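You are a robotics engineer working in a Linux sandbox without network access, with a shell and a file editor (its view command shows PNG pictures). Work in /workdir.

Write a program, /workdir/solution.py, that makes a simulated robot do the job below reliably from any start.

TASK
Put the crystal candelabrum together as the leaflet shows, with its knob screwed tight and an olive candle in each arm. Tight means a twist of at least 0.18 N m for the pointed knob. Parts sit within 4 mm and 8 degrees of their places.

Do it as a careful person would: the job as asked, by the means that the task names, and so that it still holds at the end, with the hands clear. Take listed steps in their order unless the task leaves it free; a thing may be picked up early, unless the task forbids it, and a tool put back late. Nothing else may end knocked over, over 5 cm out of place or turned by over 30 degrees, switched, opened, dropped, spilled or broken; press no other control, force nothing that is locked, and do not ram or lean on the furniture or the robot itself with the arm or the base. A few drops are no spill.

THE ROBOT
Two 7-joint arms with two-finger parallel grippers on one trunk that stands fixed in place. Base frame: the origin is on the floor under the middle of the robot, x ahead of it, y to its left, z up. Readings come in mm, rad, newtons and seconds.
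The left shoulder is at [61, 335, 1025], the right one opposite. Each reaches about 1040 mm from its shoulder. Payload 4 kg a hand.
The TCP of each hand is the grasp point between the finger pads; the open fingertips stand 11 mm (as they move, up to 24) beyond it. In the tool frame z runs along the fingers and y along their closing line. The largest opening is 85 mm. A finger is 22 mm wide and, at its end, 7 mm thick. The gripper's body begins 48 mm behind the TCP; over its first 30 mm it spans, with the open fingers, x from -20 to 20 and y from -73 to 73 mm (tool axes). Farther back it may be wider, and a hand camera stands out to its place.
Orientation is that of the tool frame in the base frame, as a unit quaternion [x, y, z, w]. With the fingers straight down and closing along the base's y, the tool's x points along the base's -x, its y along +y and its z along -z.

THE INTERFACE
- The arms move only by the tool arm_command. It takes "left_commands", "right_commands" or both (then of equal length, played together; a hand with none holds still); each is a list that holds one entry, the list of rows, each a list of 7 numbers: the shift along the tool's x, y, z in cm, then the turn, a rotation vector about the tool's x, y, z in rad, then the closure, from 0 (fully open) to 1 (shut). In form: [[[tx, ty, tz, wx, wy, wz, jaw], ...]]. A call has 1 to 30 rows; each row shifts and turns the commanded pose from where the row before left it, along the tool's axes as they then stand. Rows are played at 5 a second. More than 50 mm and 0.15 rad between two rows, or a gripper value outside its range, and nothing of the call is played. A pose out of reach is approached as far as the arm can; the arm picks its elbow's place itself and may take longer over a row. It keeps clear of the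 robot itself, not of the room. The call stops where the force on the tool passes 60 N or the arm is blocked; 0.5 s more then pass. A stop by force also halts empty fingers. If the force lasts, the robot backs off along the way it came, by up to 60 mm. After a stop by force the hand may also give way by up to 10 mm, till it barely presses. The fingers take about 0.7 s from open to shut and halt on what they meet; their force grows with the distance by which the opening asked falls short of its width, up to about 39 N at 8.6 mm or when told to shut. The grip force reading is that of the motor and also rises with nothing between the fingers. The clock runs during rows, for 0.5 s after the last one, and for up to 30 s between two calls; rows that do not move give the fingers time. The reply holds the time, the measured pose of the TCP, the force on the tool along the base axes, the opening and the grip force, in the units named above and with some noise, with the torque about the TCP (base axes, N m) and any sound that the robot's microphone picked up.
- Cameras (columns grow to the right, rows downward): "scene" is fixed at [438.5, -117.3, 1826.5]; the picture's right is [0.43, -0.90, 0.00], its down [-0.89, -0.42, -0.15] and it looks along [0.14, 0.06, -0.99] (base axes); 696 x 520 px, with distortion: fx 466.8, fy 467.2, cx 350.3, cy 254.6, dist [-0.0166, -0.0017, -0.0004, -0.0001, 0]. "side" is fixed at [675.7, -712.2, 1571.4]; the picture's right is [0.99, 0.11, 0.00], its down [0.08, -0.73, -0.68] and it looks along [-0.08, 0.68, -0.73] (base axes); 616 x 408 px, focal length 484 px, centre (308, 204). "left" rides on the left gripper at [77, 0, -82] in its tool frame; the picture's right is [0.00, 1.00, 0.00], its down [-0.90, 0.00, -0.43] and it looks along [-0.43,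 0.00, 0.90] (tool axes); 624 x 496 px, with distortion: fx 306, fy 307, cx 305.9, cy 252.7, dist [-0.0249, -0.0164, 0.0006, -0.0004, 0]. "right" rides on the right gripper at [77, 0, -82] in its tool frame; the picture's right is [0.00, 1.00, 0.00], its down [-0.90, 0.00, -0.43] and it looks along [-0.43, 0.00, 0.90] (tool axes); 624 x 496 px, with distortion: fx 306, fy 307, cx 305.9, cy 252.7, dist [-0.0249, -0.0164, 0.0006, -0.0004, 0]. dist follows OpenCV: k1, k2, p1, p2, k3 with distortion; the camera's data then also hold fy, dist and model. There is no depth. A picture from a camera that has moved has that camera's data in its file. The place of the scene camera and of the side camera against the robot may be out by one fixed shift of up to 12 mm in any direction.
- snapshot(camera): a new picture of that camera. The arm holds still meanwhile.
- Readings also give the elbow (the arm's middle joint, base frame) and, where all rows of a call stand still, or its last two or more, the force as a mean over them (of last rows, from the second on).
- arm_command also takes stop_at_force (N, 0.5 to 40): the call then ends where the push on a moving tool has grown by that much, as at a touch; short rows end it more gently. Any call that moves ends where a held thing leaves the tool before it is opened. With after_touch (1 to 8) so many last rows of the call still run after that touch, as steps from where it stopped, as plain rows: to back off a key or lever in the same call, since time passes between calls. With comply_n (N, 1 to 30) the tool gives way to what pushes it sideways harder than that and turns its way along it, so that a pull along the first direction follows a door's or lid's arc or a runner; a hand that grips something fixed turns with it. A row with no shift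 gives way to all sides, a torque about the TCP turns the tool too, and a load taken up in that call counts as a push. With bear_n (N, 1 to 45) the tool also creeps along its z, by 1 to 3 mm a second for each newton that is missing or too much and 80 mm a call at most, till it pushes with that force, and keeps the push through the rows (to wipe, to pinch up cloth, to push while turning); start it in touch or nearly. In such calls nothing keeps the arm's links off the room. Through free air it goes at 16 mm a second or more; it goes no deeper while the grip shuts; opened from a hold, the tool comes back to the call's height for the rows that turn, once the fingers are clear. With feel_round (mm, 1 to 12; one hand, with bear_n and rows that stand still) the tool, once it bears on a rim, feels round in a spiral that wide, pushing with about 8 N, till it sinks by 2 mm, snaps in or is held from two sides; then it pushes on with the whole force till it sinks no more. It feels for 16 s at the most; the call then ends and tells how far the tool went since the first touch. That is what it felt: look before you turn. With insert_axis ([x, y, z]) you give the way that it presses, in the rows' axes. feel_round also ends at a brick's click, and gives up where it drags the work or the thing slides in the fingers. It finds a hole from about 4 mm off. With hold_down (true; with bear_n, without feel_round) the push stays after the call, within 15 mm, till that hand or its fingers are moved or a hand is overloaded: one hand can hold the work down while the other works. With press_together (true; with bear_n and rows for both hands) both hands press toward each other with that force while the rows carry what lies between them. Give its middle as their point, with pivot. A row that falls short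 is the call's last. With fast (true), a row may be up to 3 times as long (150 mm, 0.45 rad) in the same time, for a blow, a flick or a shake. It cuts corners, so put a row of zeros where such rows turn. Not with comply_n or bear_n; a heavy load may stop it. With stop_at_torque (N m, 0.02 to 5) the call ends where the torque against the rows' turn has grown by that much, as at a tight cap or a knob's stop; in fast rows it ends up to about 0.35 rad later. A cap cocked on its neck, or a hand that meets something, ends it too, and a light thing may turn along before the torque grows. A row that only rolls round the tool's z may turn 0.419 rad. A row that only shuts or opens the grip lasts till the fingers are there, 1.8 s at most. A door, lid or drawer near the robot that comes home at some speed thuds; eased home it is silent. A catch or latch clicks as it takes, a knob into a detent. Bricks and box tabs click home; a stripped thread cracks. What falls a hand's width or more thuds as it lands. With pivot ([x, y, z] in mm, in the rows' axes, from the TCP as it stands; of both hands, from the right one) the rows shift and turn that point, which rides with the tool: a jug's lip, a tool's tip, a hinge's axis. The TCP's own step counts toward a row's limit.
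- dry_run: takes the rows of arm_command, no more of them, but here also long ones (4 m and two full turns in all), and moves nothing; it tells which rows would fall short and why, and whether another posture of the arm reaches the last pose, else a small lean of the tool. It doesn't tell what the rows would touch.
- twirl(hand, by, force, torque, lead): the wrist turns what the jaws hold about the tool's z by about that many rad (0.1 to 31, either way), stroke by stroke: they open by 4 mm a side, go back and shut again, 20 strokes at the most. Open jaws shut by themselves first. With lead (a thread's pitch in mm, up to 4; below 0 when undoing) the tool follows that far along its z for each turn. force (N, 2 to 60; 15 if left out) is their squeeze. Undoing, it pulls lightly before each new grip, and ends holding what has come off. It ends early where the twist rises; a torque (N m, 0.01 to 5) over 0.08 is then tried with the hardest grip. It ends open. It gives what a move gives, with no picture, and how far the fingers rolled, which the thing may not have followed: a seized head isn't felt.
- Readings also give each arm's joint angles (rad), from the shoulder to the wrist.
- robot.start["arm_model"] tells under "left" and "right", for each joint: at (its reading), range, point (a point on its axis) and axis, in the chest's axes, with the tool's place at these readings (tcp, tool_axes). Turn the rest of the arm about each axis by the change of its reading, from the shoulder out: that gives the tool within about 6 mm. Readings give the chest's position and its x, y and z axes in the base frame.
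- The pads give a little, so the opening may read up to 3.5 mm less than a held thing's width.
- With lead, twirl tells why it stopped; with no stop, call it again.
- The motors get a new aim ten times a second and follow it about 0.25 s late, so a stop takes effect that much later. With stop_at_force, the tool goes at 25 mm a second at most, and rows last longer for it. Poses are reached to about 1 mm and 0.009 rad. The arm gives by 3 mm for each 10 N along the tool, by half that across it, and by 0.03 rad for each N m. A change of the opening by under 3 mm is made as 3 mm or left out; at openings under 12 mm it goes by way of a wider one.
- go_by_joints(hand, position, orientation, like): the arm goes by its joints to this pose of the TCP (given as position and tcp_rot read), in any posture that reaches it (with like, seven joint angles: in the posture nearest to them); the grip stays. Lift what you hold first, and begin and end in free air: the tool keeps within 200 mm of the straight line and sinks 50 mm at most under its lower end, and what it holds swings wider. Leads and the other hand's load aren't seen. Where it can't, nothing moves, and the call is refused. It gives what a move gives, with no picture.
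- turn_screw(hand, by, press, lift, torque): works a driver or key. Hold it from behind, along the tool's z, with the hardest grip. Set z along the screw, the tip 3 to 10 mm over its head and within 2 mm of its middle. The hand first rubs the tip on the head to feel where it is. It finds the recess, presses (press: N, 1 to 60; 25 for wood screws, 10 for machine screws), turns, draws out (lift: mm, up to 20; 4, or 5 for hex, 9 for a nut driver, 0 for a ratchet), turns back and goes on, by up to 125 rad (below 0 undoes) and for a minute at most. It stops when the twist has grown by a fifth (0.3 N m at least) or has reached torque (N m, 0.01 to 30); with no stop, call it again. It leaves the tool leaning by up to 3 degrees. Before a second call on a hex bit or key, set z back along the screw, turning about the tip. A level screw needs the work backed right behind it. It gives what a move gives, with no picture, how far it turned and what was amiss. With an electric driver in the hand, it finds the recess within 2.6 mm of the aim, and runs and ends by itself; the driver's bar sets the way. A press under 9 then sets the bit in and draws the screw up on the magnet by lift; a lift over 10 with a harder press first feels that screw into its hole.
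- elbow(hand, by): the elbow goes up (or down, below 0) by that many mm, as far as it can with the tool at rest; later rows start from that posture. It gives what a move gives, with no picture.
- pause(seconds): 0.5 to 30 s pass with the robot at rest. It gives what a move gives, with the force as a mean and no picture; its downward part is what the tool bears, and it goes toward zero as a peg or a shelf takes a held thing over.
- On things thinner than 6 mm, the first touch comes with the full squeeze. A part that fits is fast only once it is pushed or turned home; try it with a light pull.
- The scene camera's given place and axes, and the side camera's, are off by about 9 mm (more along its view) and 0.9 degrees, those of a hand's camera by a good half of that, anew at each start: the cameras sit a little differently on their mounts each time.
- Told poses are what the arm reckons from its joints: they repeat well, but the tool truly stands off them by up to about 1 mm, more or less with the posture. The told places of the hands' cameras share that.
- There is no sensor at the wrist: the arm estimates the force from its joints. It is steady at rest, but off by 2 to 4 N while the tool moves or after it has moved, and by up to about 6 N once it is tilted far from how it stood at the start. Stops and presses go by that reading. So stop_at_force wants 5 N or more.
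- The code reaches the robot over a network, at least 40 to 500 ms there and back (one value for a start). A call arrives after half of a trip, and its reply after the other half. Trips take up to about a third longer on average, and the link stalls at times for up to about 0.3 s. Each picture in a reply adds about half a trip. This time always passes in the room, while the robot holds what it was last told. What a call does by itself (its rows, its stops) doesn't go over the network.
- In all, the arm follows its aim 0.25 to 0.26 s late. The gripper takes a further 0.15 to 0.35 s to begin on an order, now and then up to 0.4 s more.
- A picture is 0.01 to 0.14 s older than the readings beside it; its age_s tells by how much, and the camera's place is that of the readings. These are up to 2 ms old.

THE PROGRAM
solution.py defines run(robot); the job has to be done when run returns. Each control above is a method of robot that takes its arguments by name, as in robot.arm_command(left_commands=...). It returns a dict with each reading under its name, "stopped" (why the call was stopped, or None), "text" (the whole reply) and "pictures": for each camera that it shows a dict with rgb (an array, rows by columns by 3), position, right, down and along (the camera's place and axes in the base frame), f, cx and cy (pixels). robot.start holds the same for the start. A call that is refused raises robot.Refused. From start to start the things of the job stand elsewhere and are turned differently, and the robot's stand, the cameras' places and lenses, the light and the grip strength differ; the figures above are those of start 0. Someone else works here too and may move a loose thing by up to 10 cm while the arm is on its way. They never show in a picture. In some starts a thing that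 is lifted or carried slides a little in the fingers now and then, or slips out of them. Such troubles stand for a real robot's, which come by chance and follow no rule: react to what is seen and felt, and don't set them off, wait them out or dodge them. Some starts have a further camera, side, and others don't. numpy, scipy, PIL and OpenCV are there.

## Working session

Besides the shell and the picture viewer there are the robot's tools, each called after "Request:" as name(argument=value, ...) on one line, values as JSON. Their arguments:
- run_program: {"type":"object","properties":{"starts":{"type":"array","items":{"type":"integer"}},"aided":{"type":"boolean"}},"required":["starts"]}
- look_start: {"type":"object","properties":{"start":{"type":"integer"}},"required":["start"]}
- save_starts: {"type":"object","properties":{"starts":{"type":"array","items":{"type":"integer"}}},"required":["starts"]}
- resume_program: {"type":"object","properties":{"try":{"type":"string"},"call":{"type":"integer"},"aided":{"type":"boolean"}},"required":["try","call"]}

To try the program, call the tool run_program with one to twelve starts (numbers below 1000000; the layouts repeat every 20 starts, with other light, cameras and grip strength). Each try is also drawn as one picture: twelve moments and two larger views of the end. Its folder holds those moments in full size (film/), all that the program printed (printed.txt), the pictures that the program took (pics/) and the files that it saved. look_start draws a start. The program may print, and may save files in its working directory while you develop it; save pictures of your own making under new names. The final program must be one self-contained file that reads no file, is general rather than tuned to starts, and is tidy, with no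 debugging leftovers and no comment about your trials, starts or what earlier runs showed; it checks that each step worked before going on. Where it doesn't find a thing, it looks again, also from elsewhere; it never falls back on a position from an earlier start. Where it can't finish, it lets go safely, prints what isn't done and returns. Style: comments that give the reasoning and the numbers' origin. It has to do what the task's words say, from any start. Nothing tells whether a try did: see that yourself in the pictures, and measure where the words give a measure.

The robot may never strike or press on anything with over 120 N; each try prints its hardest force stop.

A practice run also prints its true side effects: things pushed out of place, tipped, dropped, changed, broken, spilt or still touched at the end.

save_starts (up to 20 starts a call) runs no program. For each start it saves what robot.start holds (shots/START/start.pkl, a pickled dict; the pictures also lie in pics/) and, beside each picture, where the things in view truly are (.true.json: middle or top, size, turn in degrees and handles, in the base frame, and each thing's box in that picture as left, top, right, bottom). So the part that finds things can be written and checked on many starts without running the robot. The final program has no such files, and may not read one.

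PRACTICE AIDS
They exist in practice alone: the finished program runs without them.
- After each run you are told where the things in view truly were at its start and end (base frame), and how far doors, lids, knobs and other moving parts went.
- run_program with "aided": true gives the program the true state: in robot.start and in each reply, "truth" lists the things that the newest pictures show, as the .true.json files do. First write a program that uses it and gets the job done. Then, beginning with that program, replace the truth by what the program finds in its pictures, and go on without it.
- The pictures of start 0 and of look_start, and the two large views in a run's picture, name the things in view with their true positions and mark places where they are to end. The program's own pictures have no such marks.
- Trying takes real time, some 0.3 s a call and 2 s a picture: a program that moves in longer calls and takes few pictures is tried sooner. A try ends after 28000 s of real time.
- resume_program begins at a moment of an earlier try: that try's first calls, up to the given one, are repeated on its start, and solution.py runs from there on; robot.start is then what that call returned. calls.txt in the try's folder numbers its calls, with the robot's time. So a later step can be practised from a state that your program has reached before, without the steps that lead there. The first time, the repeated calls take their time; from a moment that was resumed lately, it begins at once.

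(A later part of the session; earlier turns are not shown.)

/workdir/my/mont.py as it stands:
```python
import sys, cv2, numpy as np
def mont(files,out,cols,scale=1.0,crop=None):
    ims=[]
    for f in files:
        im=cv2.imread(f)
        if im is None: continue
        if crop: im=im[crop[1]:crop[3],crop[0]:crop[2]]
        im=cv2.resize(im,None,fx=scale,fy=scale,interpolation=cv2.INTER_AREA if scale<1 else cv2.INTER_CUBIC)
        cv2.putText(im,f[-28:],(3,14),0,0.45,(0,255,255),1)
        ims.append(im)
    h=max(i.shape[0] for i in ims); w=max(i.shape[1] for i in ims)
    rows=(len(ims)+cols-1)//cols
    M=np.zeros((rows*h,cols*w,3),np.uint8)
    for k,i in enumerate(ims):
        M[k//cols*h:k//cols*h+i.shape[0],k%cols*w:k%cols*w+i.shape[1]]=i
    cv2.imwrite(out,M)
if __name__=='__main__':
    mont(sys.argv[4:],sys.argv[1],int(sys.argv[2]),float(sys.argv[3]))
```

View /workdir/my/a.png

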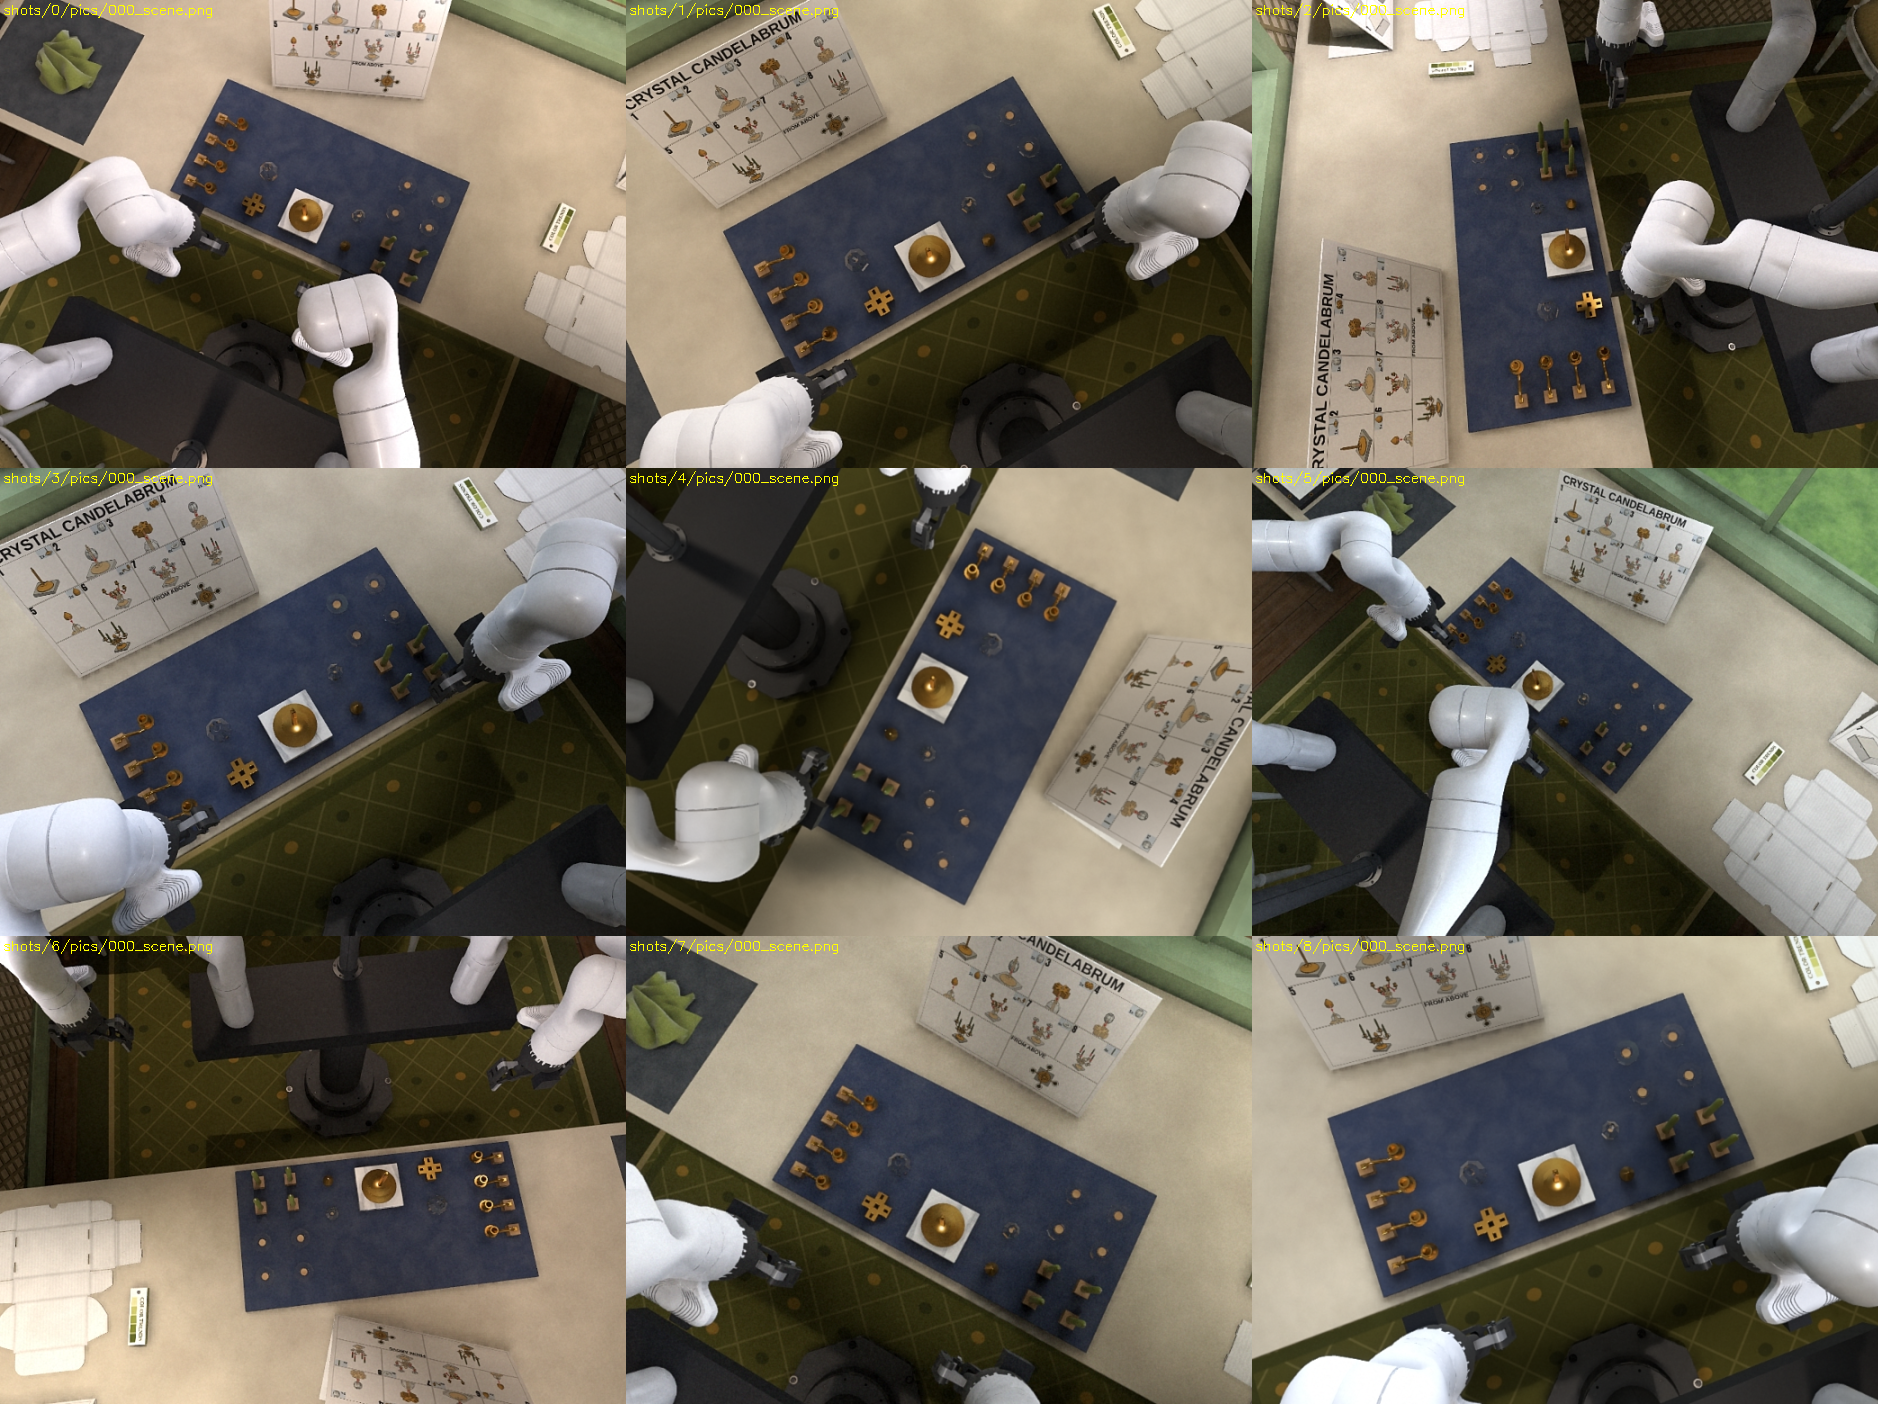

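View /workdir/my/b.png

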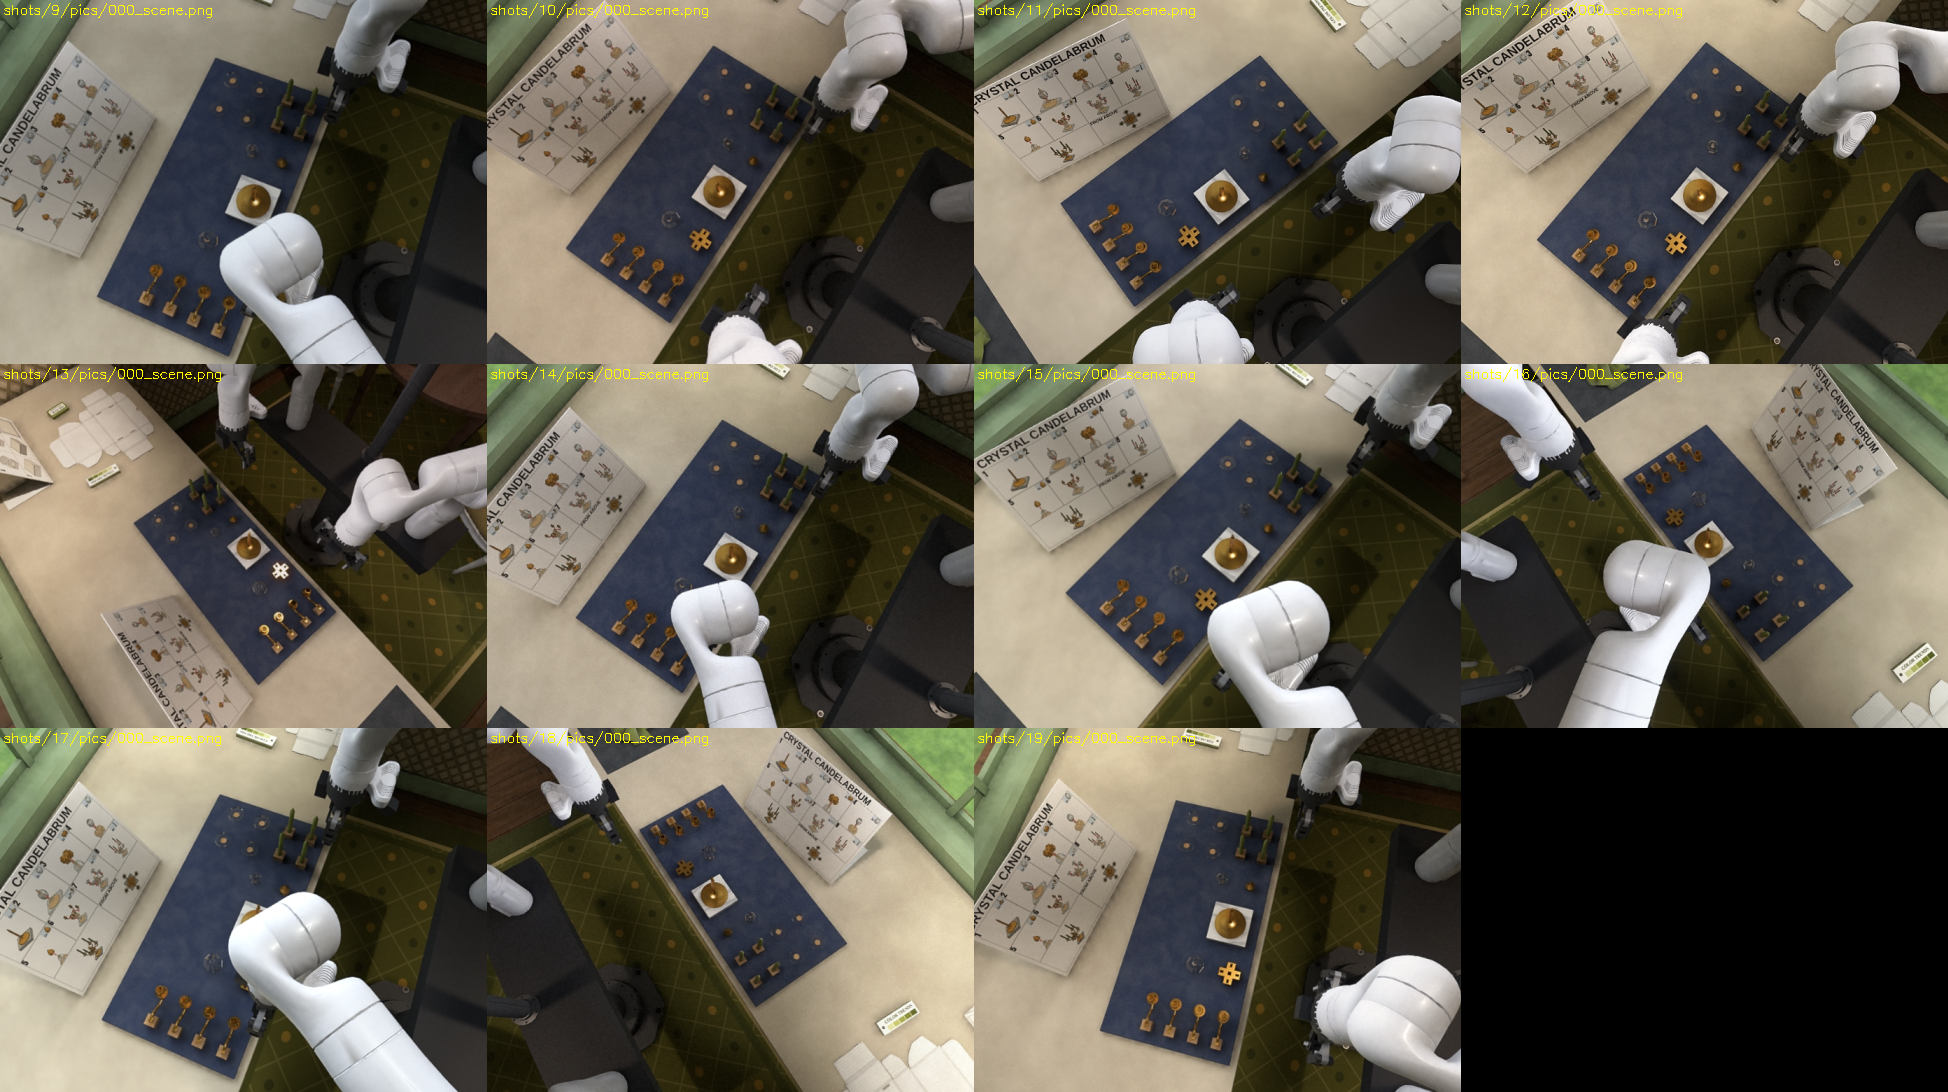

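```bash
cd /workdir; cat > my/tab.py <<'E'
import json,glob,pickle,sys
for s in map(int,sys.argv[1:]):
    st=pickle.load(open(f'shots/{s}/start.pkl','rb'))
    T={}
    for f in glob.glob(f'shots/{s}/pics/*.true.json'):
        for t in json.load(open(f))['things']:
            T[(t['name'],tuple(t['centre']))]=t
    print('---',s,'L',st['left_position'],st['left_tcp_rot'],'R',st['right_position'],st['right_tcp_rot'],'chest',st['chest position'],list(st['pictures']))
    names=sorted(set(k[0] for k in T))
    for n in names:
        print('   ',n,' '.join(f"({t['centre'][0]:.0f},{t['centre'][1]:.0f},{t['centre'][2]:.0f}|{t['yaw']:.0f})" for k,t in sorted(T.items()) if k[0]==n), [t['size'] for k,t in T.items() if k[0]==n][0])
E
python3 my/tab.py 0 1 2 3 4 5 6 7 8 9 10 11 12 13 14 15 16 17 18 19
```

```text
--- 0 L [439.6, 134.1, 1041.9] [0.0, 1.0, 0.0, 0.0] R [432.1, -156.3, 1067.7] [0.0, 1.0, 0.0, 0.0] chest [-0.1, -0.0, 1024.9] ['scene', 'right', 'left', 'side']
    candle arm (565,266,781|-90) (627,266,781|-90) (689,266,781|-90) (751,266,781|-90) [86.0, 30.0, 71.0]
    crystal drip ring (710,-315,750|-90) (710,-220,750|-90) (792,-315,750|-90) (792,-220,750|-90) [48.0, 48.0, 10.0]
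    large crystal bead (670,125,771|-90) [48.0, 48.0, 52.0]
    olive candle (560,-310,807|-90) (560,-230,807|-90) (625,-310,807|-90) (625,-230,807|-90) [13.0, 13.0, 125.0]
    pointed knob (575,-135,763|-90) [27.0, 27.0, 36.0]
    slotted hub (575,125,756|-90) [58.0, 58.0, 22.0]
    small crystal bead (660,-135,763|-90) [33.0, 33.0, 36.0]
--- 1 L [490.2, 235.4, 1060.6] [-0.001, 1.0, 0.0, 0.0] R [485.3, -244.8, 1045.9] [0.002, 1.0, 0.001, 0.0] chest [-0.1, 0.3, 1024.8] ['scene', 'right', 'left', 'side']
    candle arm (565,266,781|-90) (627,266,781|-90) (689,266,781|-90) (751,266,781|-90) [86.0, 30.0, 71.0]
    crystal drip ring (710,-315,750|-90) (710,-220,750|-90) (792,-315,750|-90) (792,-220,750|-90) [48.0, 48.0, 10.0]
    large crystal bead (670,125,771|-90) [48.0, 48.0, 52.0]
    olive candle (560,-310,807|-90) (560,-230,807|-90) (625,-310,807|-90) (625,-230,807|-90) [13.0, 13.0, 125.0]
    pointed knob (575,-135,763|-90) [27.0, 27.0, 36.0]
    slotted hub (575,125,756|-90) [58.0, 58.0, 22.0]
    small crystal bead (660,-135,763|-90) [33.0, 33.0, 36.0]
--- 2 L [516.0, 170.1, 1000.4] [0.001, 1.0, 0.0, 0.0] R [478.1, -259.6, 1032.7] [0.0, 1.0, -0.001, 0.001] chest [0.1, -0.1, 1024.9] ['scene', 'right', 'left', 'side']
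    candle arm (565,266,781|-90) (627,266,781|-90) (689,266,781|-90) (751,266,781|-90) [86.0, 30.0, 71.0]
    crystal drip ring (710,-315,750|-90) (710,-220,750|-90) (792,-315,750|-90) (792,-220,750|-90) [48.0, 48.0, 10.0]
    large crystal bead (670,125,771|-90) [48.0, 48.0, 52.0]
    olive candle (560,-310,807|-90) (560,-230,807|-90) (625,-310,807|-90) (625,-230,807|-90) [13.0, 13.0, 125.0]
    pointed knob (575,-135,763|-90) [27.0, 27.0, 36.0]
    slotted hub (575,125,756|-90) [58.0, 58.0, 22.0]
    small crystal bead (660,-135,763|-90) [33.0, 33.0, 36.0]
--- 3 L [492.4, 229.5, 1063.6] [0.0, 1.0, 0.0, 0.0] R [485.2, -245.9, 1032.3] [0.001, 1.0, 0.0, 0.0] chest [0.1, 0.1, 1024.8] ['scene', 'right', 'left', 'side']
    candle arm (565,266,781|-90) (627,266,781|-90) (689,266,781|-90) (751,266,781|-90) [86.0, 30.0, 71.0]
    crystal drip ring (710,-315,750|-90) (710,-220,750|-90) (792,-315,750|-90) (792,-220,750|-90) [48.0, 48.0, 10.0]
    large crystal bead (670,125,771|-90) [48.0, 48.0, 52.0]
    olive candle (560,-310,807|-90) (560,-230,807|-90) (625,-310,807|-90) (625,-230,807|-90) [13.0, 13.0, 125.0]
    pointed knob (575,-135,763|-90) [27.0, 27.0, 36.0]
    slotted hub (575,125,756|-90) [58.0, 58.0, 22.0]
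    small crystal bead (660,-135,763|-90) [33.0, 33.0, 36.0]
--- 4 L [503.2, 205.1, 1029.2] [0.0, 1.0, 0.0, 0.0] R [521.9, -274.1, 1002.6] [0.001, 1.0, 0.0, 0.0] chest [0.0, -0.0, 1024.8] ['scene', 'right', 'left', 'side']
    candle arm (565,266,781|-90) (627,266,781|-90) (689,266,781|-90) (751,266,781|-90) [86.0, 30.0, 71.0]
    crystal drip ring (710,-315,750|-90) (710,-220,750|-90) (792,-315,750|-90) (792,-220,750|-90) [48.0, 48.0, 10.0]
    large crystal bead (670,125,771|-90) [48.0, 48.0, 52.0]
    olive candle (560,-310,807|-90) (560,-230,807|-90) (625,-310,807|-90) (625,-230,807|-90) [13.0, 13.0, 125.0]
    pointed knob (575,-135,763|-90) [27.0, 27.0, 36.0]
    slotted hub (575,125,756|-90) [58.0, 58.0, 22.0]
    small crystal bead (660,-135,763|-90) [33.0, 33.0, 36.0]
--- 5 L [507.6, 194.1, 992.2] [0.0, 1.0, 0.0, 0.0] R [434.7, -150.1, 1077.0] [0.0, 1.0, 0.001, 0.001] chest [-0.2, -0.1, 1024.8] ['scene', 'right', 'left', 'side']
    candle arm (565,266,781|-90) (627,266,781|-90) (689,266,781|-90) (751,266,781|-90) [86.0, 30.0, 71.0]
    crystal drip ring (710,-315,750|-90) (710,-220,750|-90) (792,-315,750|-90) (792,-220,750|-90) [48.0, 48.0, 10.0]
    large crystal bead (670,125,771|-90) [48.0, 48.0, 52.0]
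    olive candle (560,-310,807|-90) (560,-230,807|-90) (625,-310,807|-90) (625,-230,807|-90) [13.0, 13.0, 125.0]
    pointed knob (575,-135,763|-90) [27.0, 27.0, 36.0]
    slotted hub (575,125,756|-90) [58.0, 58.0, 22.0]
    small crystal bead (660,-135,763|-90) [33.0, 33.0, 36.0]
--- 6 L [480.9, 253.2, 1047.5] [0.0, 1.0, 0.0, 0.0] R [309.9, -572.9, 1049.7] [0.0, 1.0, 0.0, 0.0] chest [0.0, -0.0, 1025.1] ['scene', 'right', 'left', 'side']
    candle arm (565,266,781|-90) (627,266,781|-90) (689,266,781|-90) (751,266,781|-90) [86.0, 30.0, 71.0]
    crystal drip ring (710,-315,750|-90) (710,-220,750|-90) (792,-315,750|-90) (792,-220,750|-90) [48.0, 48.0, 10.0]
    large crystal bead (670,125,771|-90) [48.0, 48.0, 52.0]
    olive candle (560,-310,807|-90) (560,-230,807|-90) (625,-310,807|-90) (625,-230,807|-90) [13.0, 13.0, 125.0]
    pointed knob (575,-135,763|-90) [27.0, 27.0, 36.0]
    slotted hub (575,125,756|-90) [58.0, 58.0, 22.0]
    small crystal bead (660,-135,763|-90) [33.0, 33.0, 36.0]
--- 7 L [426.4, 171.1, 1093.4] [0.001, 1.0, 0.0, 0.001] R [425.7, -172.7, 1097.0] [-0.002, 1.0, -0.001, 0.0] chest [-0.0, 0.1, 1024.7] ['scene', 'right', 'left', 'side']
    candle arm (565,266,781|-90) (627,266,781|-90) (689,266,781|-90) (751,266,781|-90) [86.0, 30.0, 71.0]
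    crystal drip ring (710,-315,750|-90) (710,-220,750|-90) (792,-315,750|-90) (792,-220,750|-90) [48.0, 48.0, 10.0]
    large crystal bead (670,125,771|-90) [48.0, 48.0, 52.0]
    olive candle (560,-310,807|-90) (560,-230,807|-90) (625,-310,807|-90) (625,-230,807|-90) [13.0, 13.0, 125.0]
    pointed knob (575,-135,763|-90) [27.0, 27.0, 36.0]
    slotted hub (575,125,756|-90) [58.0, 58.0, 22.0]
    small crystal bead (660,-135,763|-90) [33.0, 33.0, 36.0]
--- 8 L [423.8, 177.8, 1080.7] [0.0, 1.0, 0.0, -0.001] R [425.9, -173.1, 1093.7] [0.0, 1.0, 0.0, -0.001] chest [0.0, -0.1, 1024.6] ['scene', 'right', 'left', 'side']
    candle arm (565,266,781|-90) (627,266,781|-90) (689,266,781|-90) (751,266,781|-90) [86.0, 30.0, 71.0]
    crystal drip ring (710,-315,750|-90) (710,-220,750|-90) (792,-315,750|-90) (792,-220,750|-90) [48.0, 48.0, 10.0]
    large crystal bead (670,125,771|-90) [48.0, 48.0, 52.0]
    olive candle (560,-310,807|-90) (560,-230,807|-90) (625,-310,807|-90) (625,-230,807|-90) [13.0, 13.0, 125.0]
    pointed knob (575,-135,763|-90) [27.0, 27.0, 36.0]
    slotted hub (575,125,756|-90) [58.0, 58.0, 22.0]
    small crystal bead (660,-135,763|-90) [33.0, 33.0, 36.0]
--- 9 L [517.8, 164.9, 1006.8] [-0.001, 1.0, 0.0, -0.001] R [505.4, -200.4, 1039.6] [0.0, 1.0, 0.0, 0.001] chest [0.1, 0.1, 1024.6] ['scene', 'right', 'left', 'side']
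    candle arm (565,266,781|-90) (627,266,781|-90) (689,266,781|-90) (751,266,781|-90) [86.0, 30.0, 71.0]
    crystal drip ring (710,-315,750|-90) (710,-220,750|-90) (792,-315,750|-90) (792,-220,750|-90) [48.0, 48.0, 10.0]
    large crystal bead (670,125,771|-90) [48.0, 48.0, 52.0]
    olive candle (560,-310,807|-90) (560,-230,807|-90) (625,-310,807|-90) (625,-230,807|-90) [13.0, 13.0, 125.0]
    pointed knob (575,-135,763|-90) [27.0, 27.0, 36.0]
    slotted hub (575,125,756|-90) [58.0, 58.0, 22.0]
    small crystal bead (660,-135,763|-90) [33.0, 33.0, 36.0]
--- 10 L [419.0, 189.8, 1092.1] [0.0, 1.0, 0.001, -0.001] R [487.1, -241.9, 990.4] [0.0, 1.0, -0.001, 0.0] chest [0.0, 0.1, 1024.8] ['scene', 'right', 'left', 'side']
    candle arm (565,266,781|-90) (627,266,781|-90) (689,266,781|-90) (751,266,781|-90) [86.0, 30.0, 71.0]
    crystal drip ring (710,-315,750|-90) (710,-220,750|-90) (792,-315,750|-90) (792,-220,750|-90) [48.0, 48.0, 10.0]
    large crystal bead (670,125,771|-90) [48.0, 48.0, 52.0]
    olive candle (560,-310,807|-90) (560,-230,807|-90) (625,-310,807|-90) (625,-230,807|-90) [13.0, 13.0, 125.0]
    pointed knob (575,-135,763|-90) [27.0, 27.0, 36.0]
    slotted hub (575,125,756|-90) [58.0, 58.0, 22.0]
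    small crystal bead (660,-135,763|-90) [33.0, 33.0, 36.0]
--- 11 L [423.3, 180.5, 1088.0] [-0.001, 1.0, 0.0, 0.0] R [433.6, -152.3, 1088.8] [0.0, 1.0, 0.0, 0.0] chest [-0.1, 0.2, 1024.8] ['scene', 'right', 'left', 'side']
    candle arm (565,266,781|-90) (627,266,781|-90) (689,266,781|-90) (751,266,781|-90) [86.0, 30.0, 71.0]
    crystal drip ring (710,-315,750|-90) (710,-220,750|-90) (792,-315,750|-90) (792,-220,750|-90) [48.0, 48.0, 10.0]
    large crystal bead (670,125,771|-90) [48.0, 48.0, 52.0]
    olive candle (560,-310,807|-90) (560,-230,807|-90) (625,-310,807|-90) (625,-230,807|-90) [13.0, 13.0, 125.0]
    pointed knob (575,-135,763|-90) [27.0, 27.0, 36.0]
    slotted hub (575,125,756|-90) [58.0, 58.0, 22.0]
    small crystal bead (660,-135,763|-90) [33.0, 33.0, 36.0]
--- 12 L [489.5, 236.3, 1069.5] [0.0, 1.0, 0.0, 0.0] R [500.3, -212.7, 1015.6] [0.0, 1.0, 0.0, 0.0] chest [-0.1, 0.1, 1024.9] ['scene', 'right', 'left', 'side']
    candle arm (565,266,781|-90) (627,266,781|-90) (689,266,781|-90) (751,266,781|-90) [86.0, 30.0, 71.0]
    crystal drip ring (710,-315,750|-90) (710,-220,750|-90) (792,-315,750|-90) (792,-220,750|-90) [48.0, 48.0, 10.0]
    large crystal bead (670,125,771|-90) [48.0, 48.0, 52.0]
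    olive candle (560,-310,807|-90) (560,-230,807|-90) (625,-310,807|-90) (625,-230,807|-90) [13.0, 13.0, 125.0]
    pointed knob (575,-135,763|-90) [27.0, 27.0, 36.0]
    slotted hub (575,125,756|-90) [58.0, 58.0, 22.0]
    small crystal bead (660,-135,763|-90) [33.0, 33.0, 36.0]
--- 13 L [501.1, 208.7, 1013.6] [0.001, 1.0, -0.001, -0.001] R [511.1, -185.6, 1031.5] [0.001, 1.0, 0.0, 0.001] chest [-0.1, 0.0, 1024.7] ['scene', 'right', 'left', 'side']
    candle arm (565,266,781|-90) (627,266,781|-90) (689,266,781|-90) (751,266,781|-90) [86.0, 30.0, 71.0]
    crystal drip ring (710,-315,750|-90) (710,-220,750|-90) (792,-315,750|-90) (792,-220,750|-90) [48.0, 48.0, 10.0]
    large crystal bead (670,125,771|-90) [48.0, 48.0, 52.0]
    olive candle (560,-310,807|-90) (560,-230,807|-90) (625,-310,807|-90) (625,-230,807|-90) [13.0, 13.0, 125.0]
    pointed knob (575,-135,763|-90) [27.0, 27.0, 36.0]
    slotted hub (575,125,756|-90) [58.0, 58.0, 22.0]
    small crystal bead (660,-135,763|-90) [33.0, 33.0, 36.0]
--- 14 L [519.6, 159.5, 990.5] [-0.001, 1.0, 0.0, -0.001] R [494.2, -226.9, 1024.5] [0.0, 1.0, 0.0, 0.001] chest [0.2, 0.0, 1024.7] ['scene', 'right', 'left', 'side']
    candle arm (565,266,781|-90) (627,266,781|-90) (689,266,781|-90) (751,266,781|-90) [86.0, 30.0, 71.0]
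    crystal drip ring (710,-315,750|-90) (710,-220,750|-90) (792,-315,750|-90) (792,-220,750|-90) [48.0, 48.0, 10.0]
    large crystal bead (670,125,771|-90) [48.0, 48.0, 52.0]
    olive candle (560,-310,807|-90) (560,-230,807|-90) (625,-310,807|-90) (625,-230,807|-90) [13.0, 13.0, 125.0]
    pointed knob (575,-135,763|-90) [27.0, 27.0, 36.0]
    slotted hub (575,125,756|-90) [58.0, 58.0, 22.0]
    small crystal bead (660,-135,763|-90) [33.0, 33.0, 36.0]
--- 15 L [420.9, 186.1, 1073.7] [0.0, 1.0, 0.0, 0.0] R [475.6, -262.7, 1069.0] [0.0, 1.0, 0.0, 0.0] chest [0.2, -0.1, 1024.8] ['scene', 'right', 'left', 'side']
    candle arm (565,266,781|-90) (627,266,781|-90) (689,266,781|-90) (751,266,781|-90) [86.0, 30.0, 71.0]
    crystal drip ring (710,-315,750|-90) (710,-220,750|-90) (792,-315,750|-90) (792,-220,750|-90) [48.0, 48.0, 10.0]
    large crystal bead (670,125,771|-90) [48.0, 48.0, 52.0]
    olive candle (560,-310,807|-90) (560,-230,807|-90) (625,-310,807|-90) (625,-230,807|-90) [13.0, 13.0, 125.0]
    pointed knob (575,-135,763|-90) [27.0, 27.0, 36.0]
    slotted hub (575,125,756|-90) [58.0, 58.0, 22.0]
    small crystal bead (660,-135,763|-90) [33.0, 33.0, 36.0]
--- 16 L [422.6, 182.8, 1088.0] [0.0, 1.0, 0.0, -0.001] R [430.0, -162.4, 1063.3] [0.0, 1.0, 0.0, 0.0] chest [0.0, -0.0, 1024.9] ['scene', 'right', 'left', 'side']
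    candle arm (565,266,781|-90) (627,266,781|-90) (689,266,781|-90) (751,266,781|-90) [86.0, 30.0, 71.0]
    crystal drip ring (710,-315,750|-90) (710,-220,750|-90) (792,-315,750|-90) (792,-220,750|-90) [48.0, 48.0, 10.0]
    large crystal bead (670,125,771|-90) [48.0, 48.0, 52.0]
    olive candle (560,-310,807|-90) (560,-230,807|-90) (625,-310,807|-90) (625,-230,807|-90) [13.0, 13.0, 125.0]
    pointed knob (575,-135,763|-90) [27.0, 27.0, 36.0]
    slotted hub (575,125,756|-90) [58.0, 58.0, 22.0]
    small crystal bead (660,-135,763|-90) [33.0, 33.0, 36.0]
--- 17 L [508.0, 191.9, 1049.7] [0.001, 1.0, 0.0, 0.0] R [508.6, -191.6, 1029.5] [0.001, 1.0, 0.0, 0.0] chest [-0.1, 0.0, 1024.8] ['scene', 'right', 'left', 'side']
    candle arm (565,266,781|-90) (627,266,781|-90) (689,266,781|-90) (751,266,781|-90) [86.0, 30.0, 71.0]
    crystal drip ring (710,-315,750|-90) (710,-220,750|-90) (792,-315,750|-90) (792,-220,750|-90) [48.0, 48.0, 10.0]
    large crystal bead (670,125,771|-90) [48.0, 48.0, 52.0]
    olive candle (560,-310,807|-90) (560,-230,807|-90) (625,-310,807|-90) (625,-230,807|-90) [13.0, 13.0, 125.0]
    pointed knob (575,-135,763|-90) [27.0, 27.0, 36.0]
    slotted hub (575,125,756|-90) [58.0, 58.0, 22.0]
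    small crystal bead (660,-135,763|-90) [33.0, 33.0, 36.0]
--- 18 L [429.1, 165.1, 1095.7] [0.0, 1.0, 0.0, 0.0] R [307.2, -572.1, 1080.7] [0.0, 1.0, 0.0, 0.0] chest [-0.0, 0.1, 1024.6] ['scene', 'right', 'left', 'side']
    candle arm (565,266,781|-90) (627,266,781|-90) (689,266,781|-90) (751,266,781|-90) [86.0, 30.0, 71.0]
    crystal drip ring (710,-315,750|-90) (710,-220,750|-90) (792,-315,750|-90) (792,-220,750|-90) [48.0, 48.0, 10.0]
    large crystal bead (670,125,771|-90) [48.0, 48.0, 52.0]
    olive candle (560,-310,807|-90) (560,-230,807|-90) (625,-310,807|-90) (625,-230,807|-90) [13.0, 13.0, 125.0]
    pointed knob (575,-135,763|-90) [27.0, 27.0, 36.0]
    slotted hub (575,125,756|-90) [58.0, 58.0, 22.0]
    small crystal bead (660,-135,763|-90) [33.0, 33.0, 36.0]
--- 19 L [412.6, 203.4, 1092.2] [0.0, 1.0, 0.0, 0.0] R [492.4, -229.4, 1010.0] [0.0, 1.0, 0.0, 0.0] chest [-0.1, -0.0, 1024.8] ['scene', 'right', 'left', 'side']
    candle arm (565,266,781|-90) (627,266,781|-90) (689,266,781|-90) (751,266,781|-90) [86.0, 30.0, 71.0]
    crystal drip ring (710,-315,750|-90) (710,-220,750|-90) (792,-315,750|-90) (792,-220,750|-90) [48.0, 48.0, 10.0]
    large crystal bead (670,125,771|-90) [48.0, 48.0, 52.0]
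    olive candle (560,-310,807|-90) (560,-230,807|-90) (625,-310,807|-90) (625,-230,807|-90) [13.0, 13.0, 125.0]
    pointed knob (575,-135,763|-90) [27.0, 27.0, 36.0]
    slotted hub (575,125,756|-90) [58.0, 58.0, 22.0]
    small crystal bead (660,-135,763|-90) [33.0, 33.0, 36.0]
```

Request:
look_start(start=1)

```text
time: 0.0
left_position: [490.2, 235.4, 1060.6]
left_tcp_rot: [-0.001, 1.0, 0.0, 0.0]
left_force: [0.0, 0.0, 0.0]
left_wrist_torque: [0.0, 0.0, 0.0]
left_finger_gap: 85.2
left_gripper_force: 0.0
left_joint angles: [-0.15, 0.367, -0.536, 1.414, 0.187, 1.412, 2.754]
left_elbow: [205.1, 358.1, 1418.9]
right_position: [485.3, -244.8, 1045.9]
right_tcp_rot: [0.002, 1.0, 0.001, 0.0]
right_force: [0.0, 0.0, 0.0]
right_wrist_torque: [0.0, 0.0, 0.0]
right_finger_gap: 85.2
right_gripper_force: 0.2
right_joint angles: [-0.487, 0.52, -1.108, 1.464, 0.464, 1.442, 2.512]
right_elbow: [236.0, -433.1, 1393.1]
chest position: [-0.1, 0.3, 1024.8]
chest axes: [[1.0, 0.0, 0.0], [0.0, 1.0, 0.0], [0.0, 0.0, 1.0]]
pictures: runs/002_start1/pics/000_scene.png, runs/002_start1/pics/000_right.png, runs/002_start1/pics/000_left.png, runs/002_start1/pics/000_side.png
```

View /workdir/runs/002_start1/pics/000_side.png

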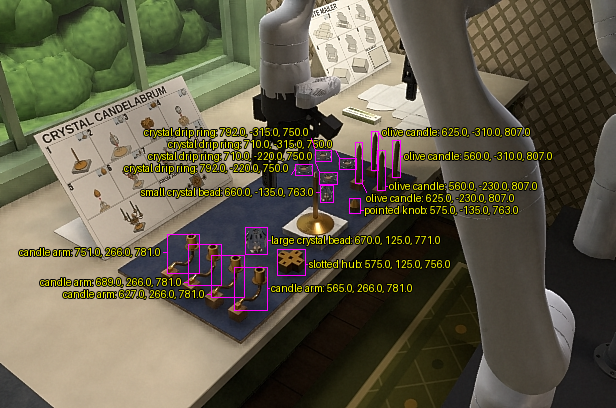

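```bash
cd /workdir; python3 my/mont.py my/a.png 3 1 shots/{0,1,2,3,4,5,6,7,8}/pics/000_side.png;python3 my/mont.py my/b.png 3 1 shots/{1,2,3,4,9,13}/pics/000_left.png; ls runs runs/*
```

```text
runs:
002_start1

runs/002_start1:
pics
```

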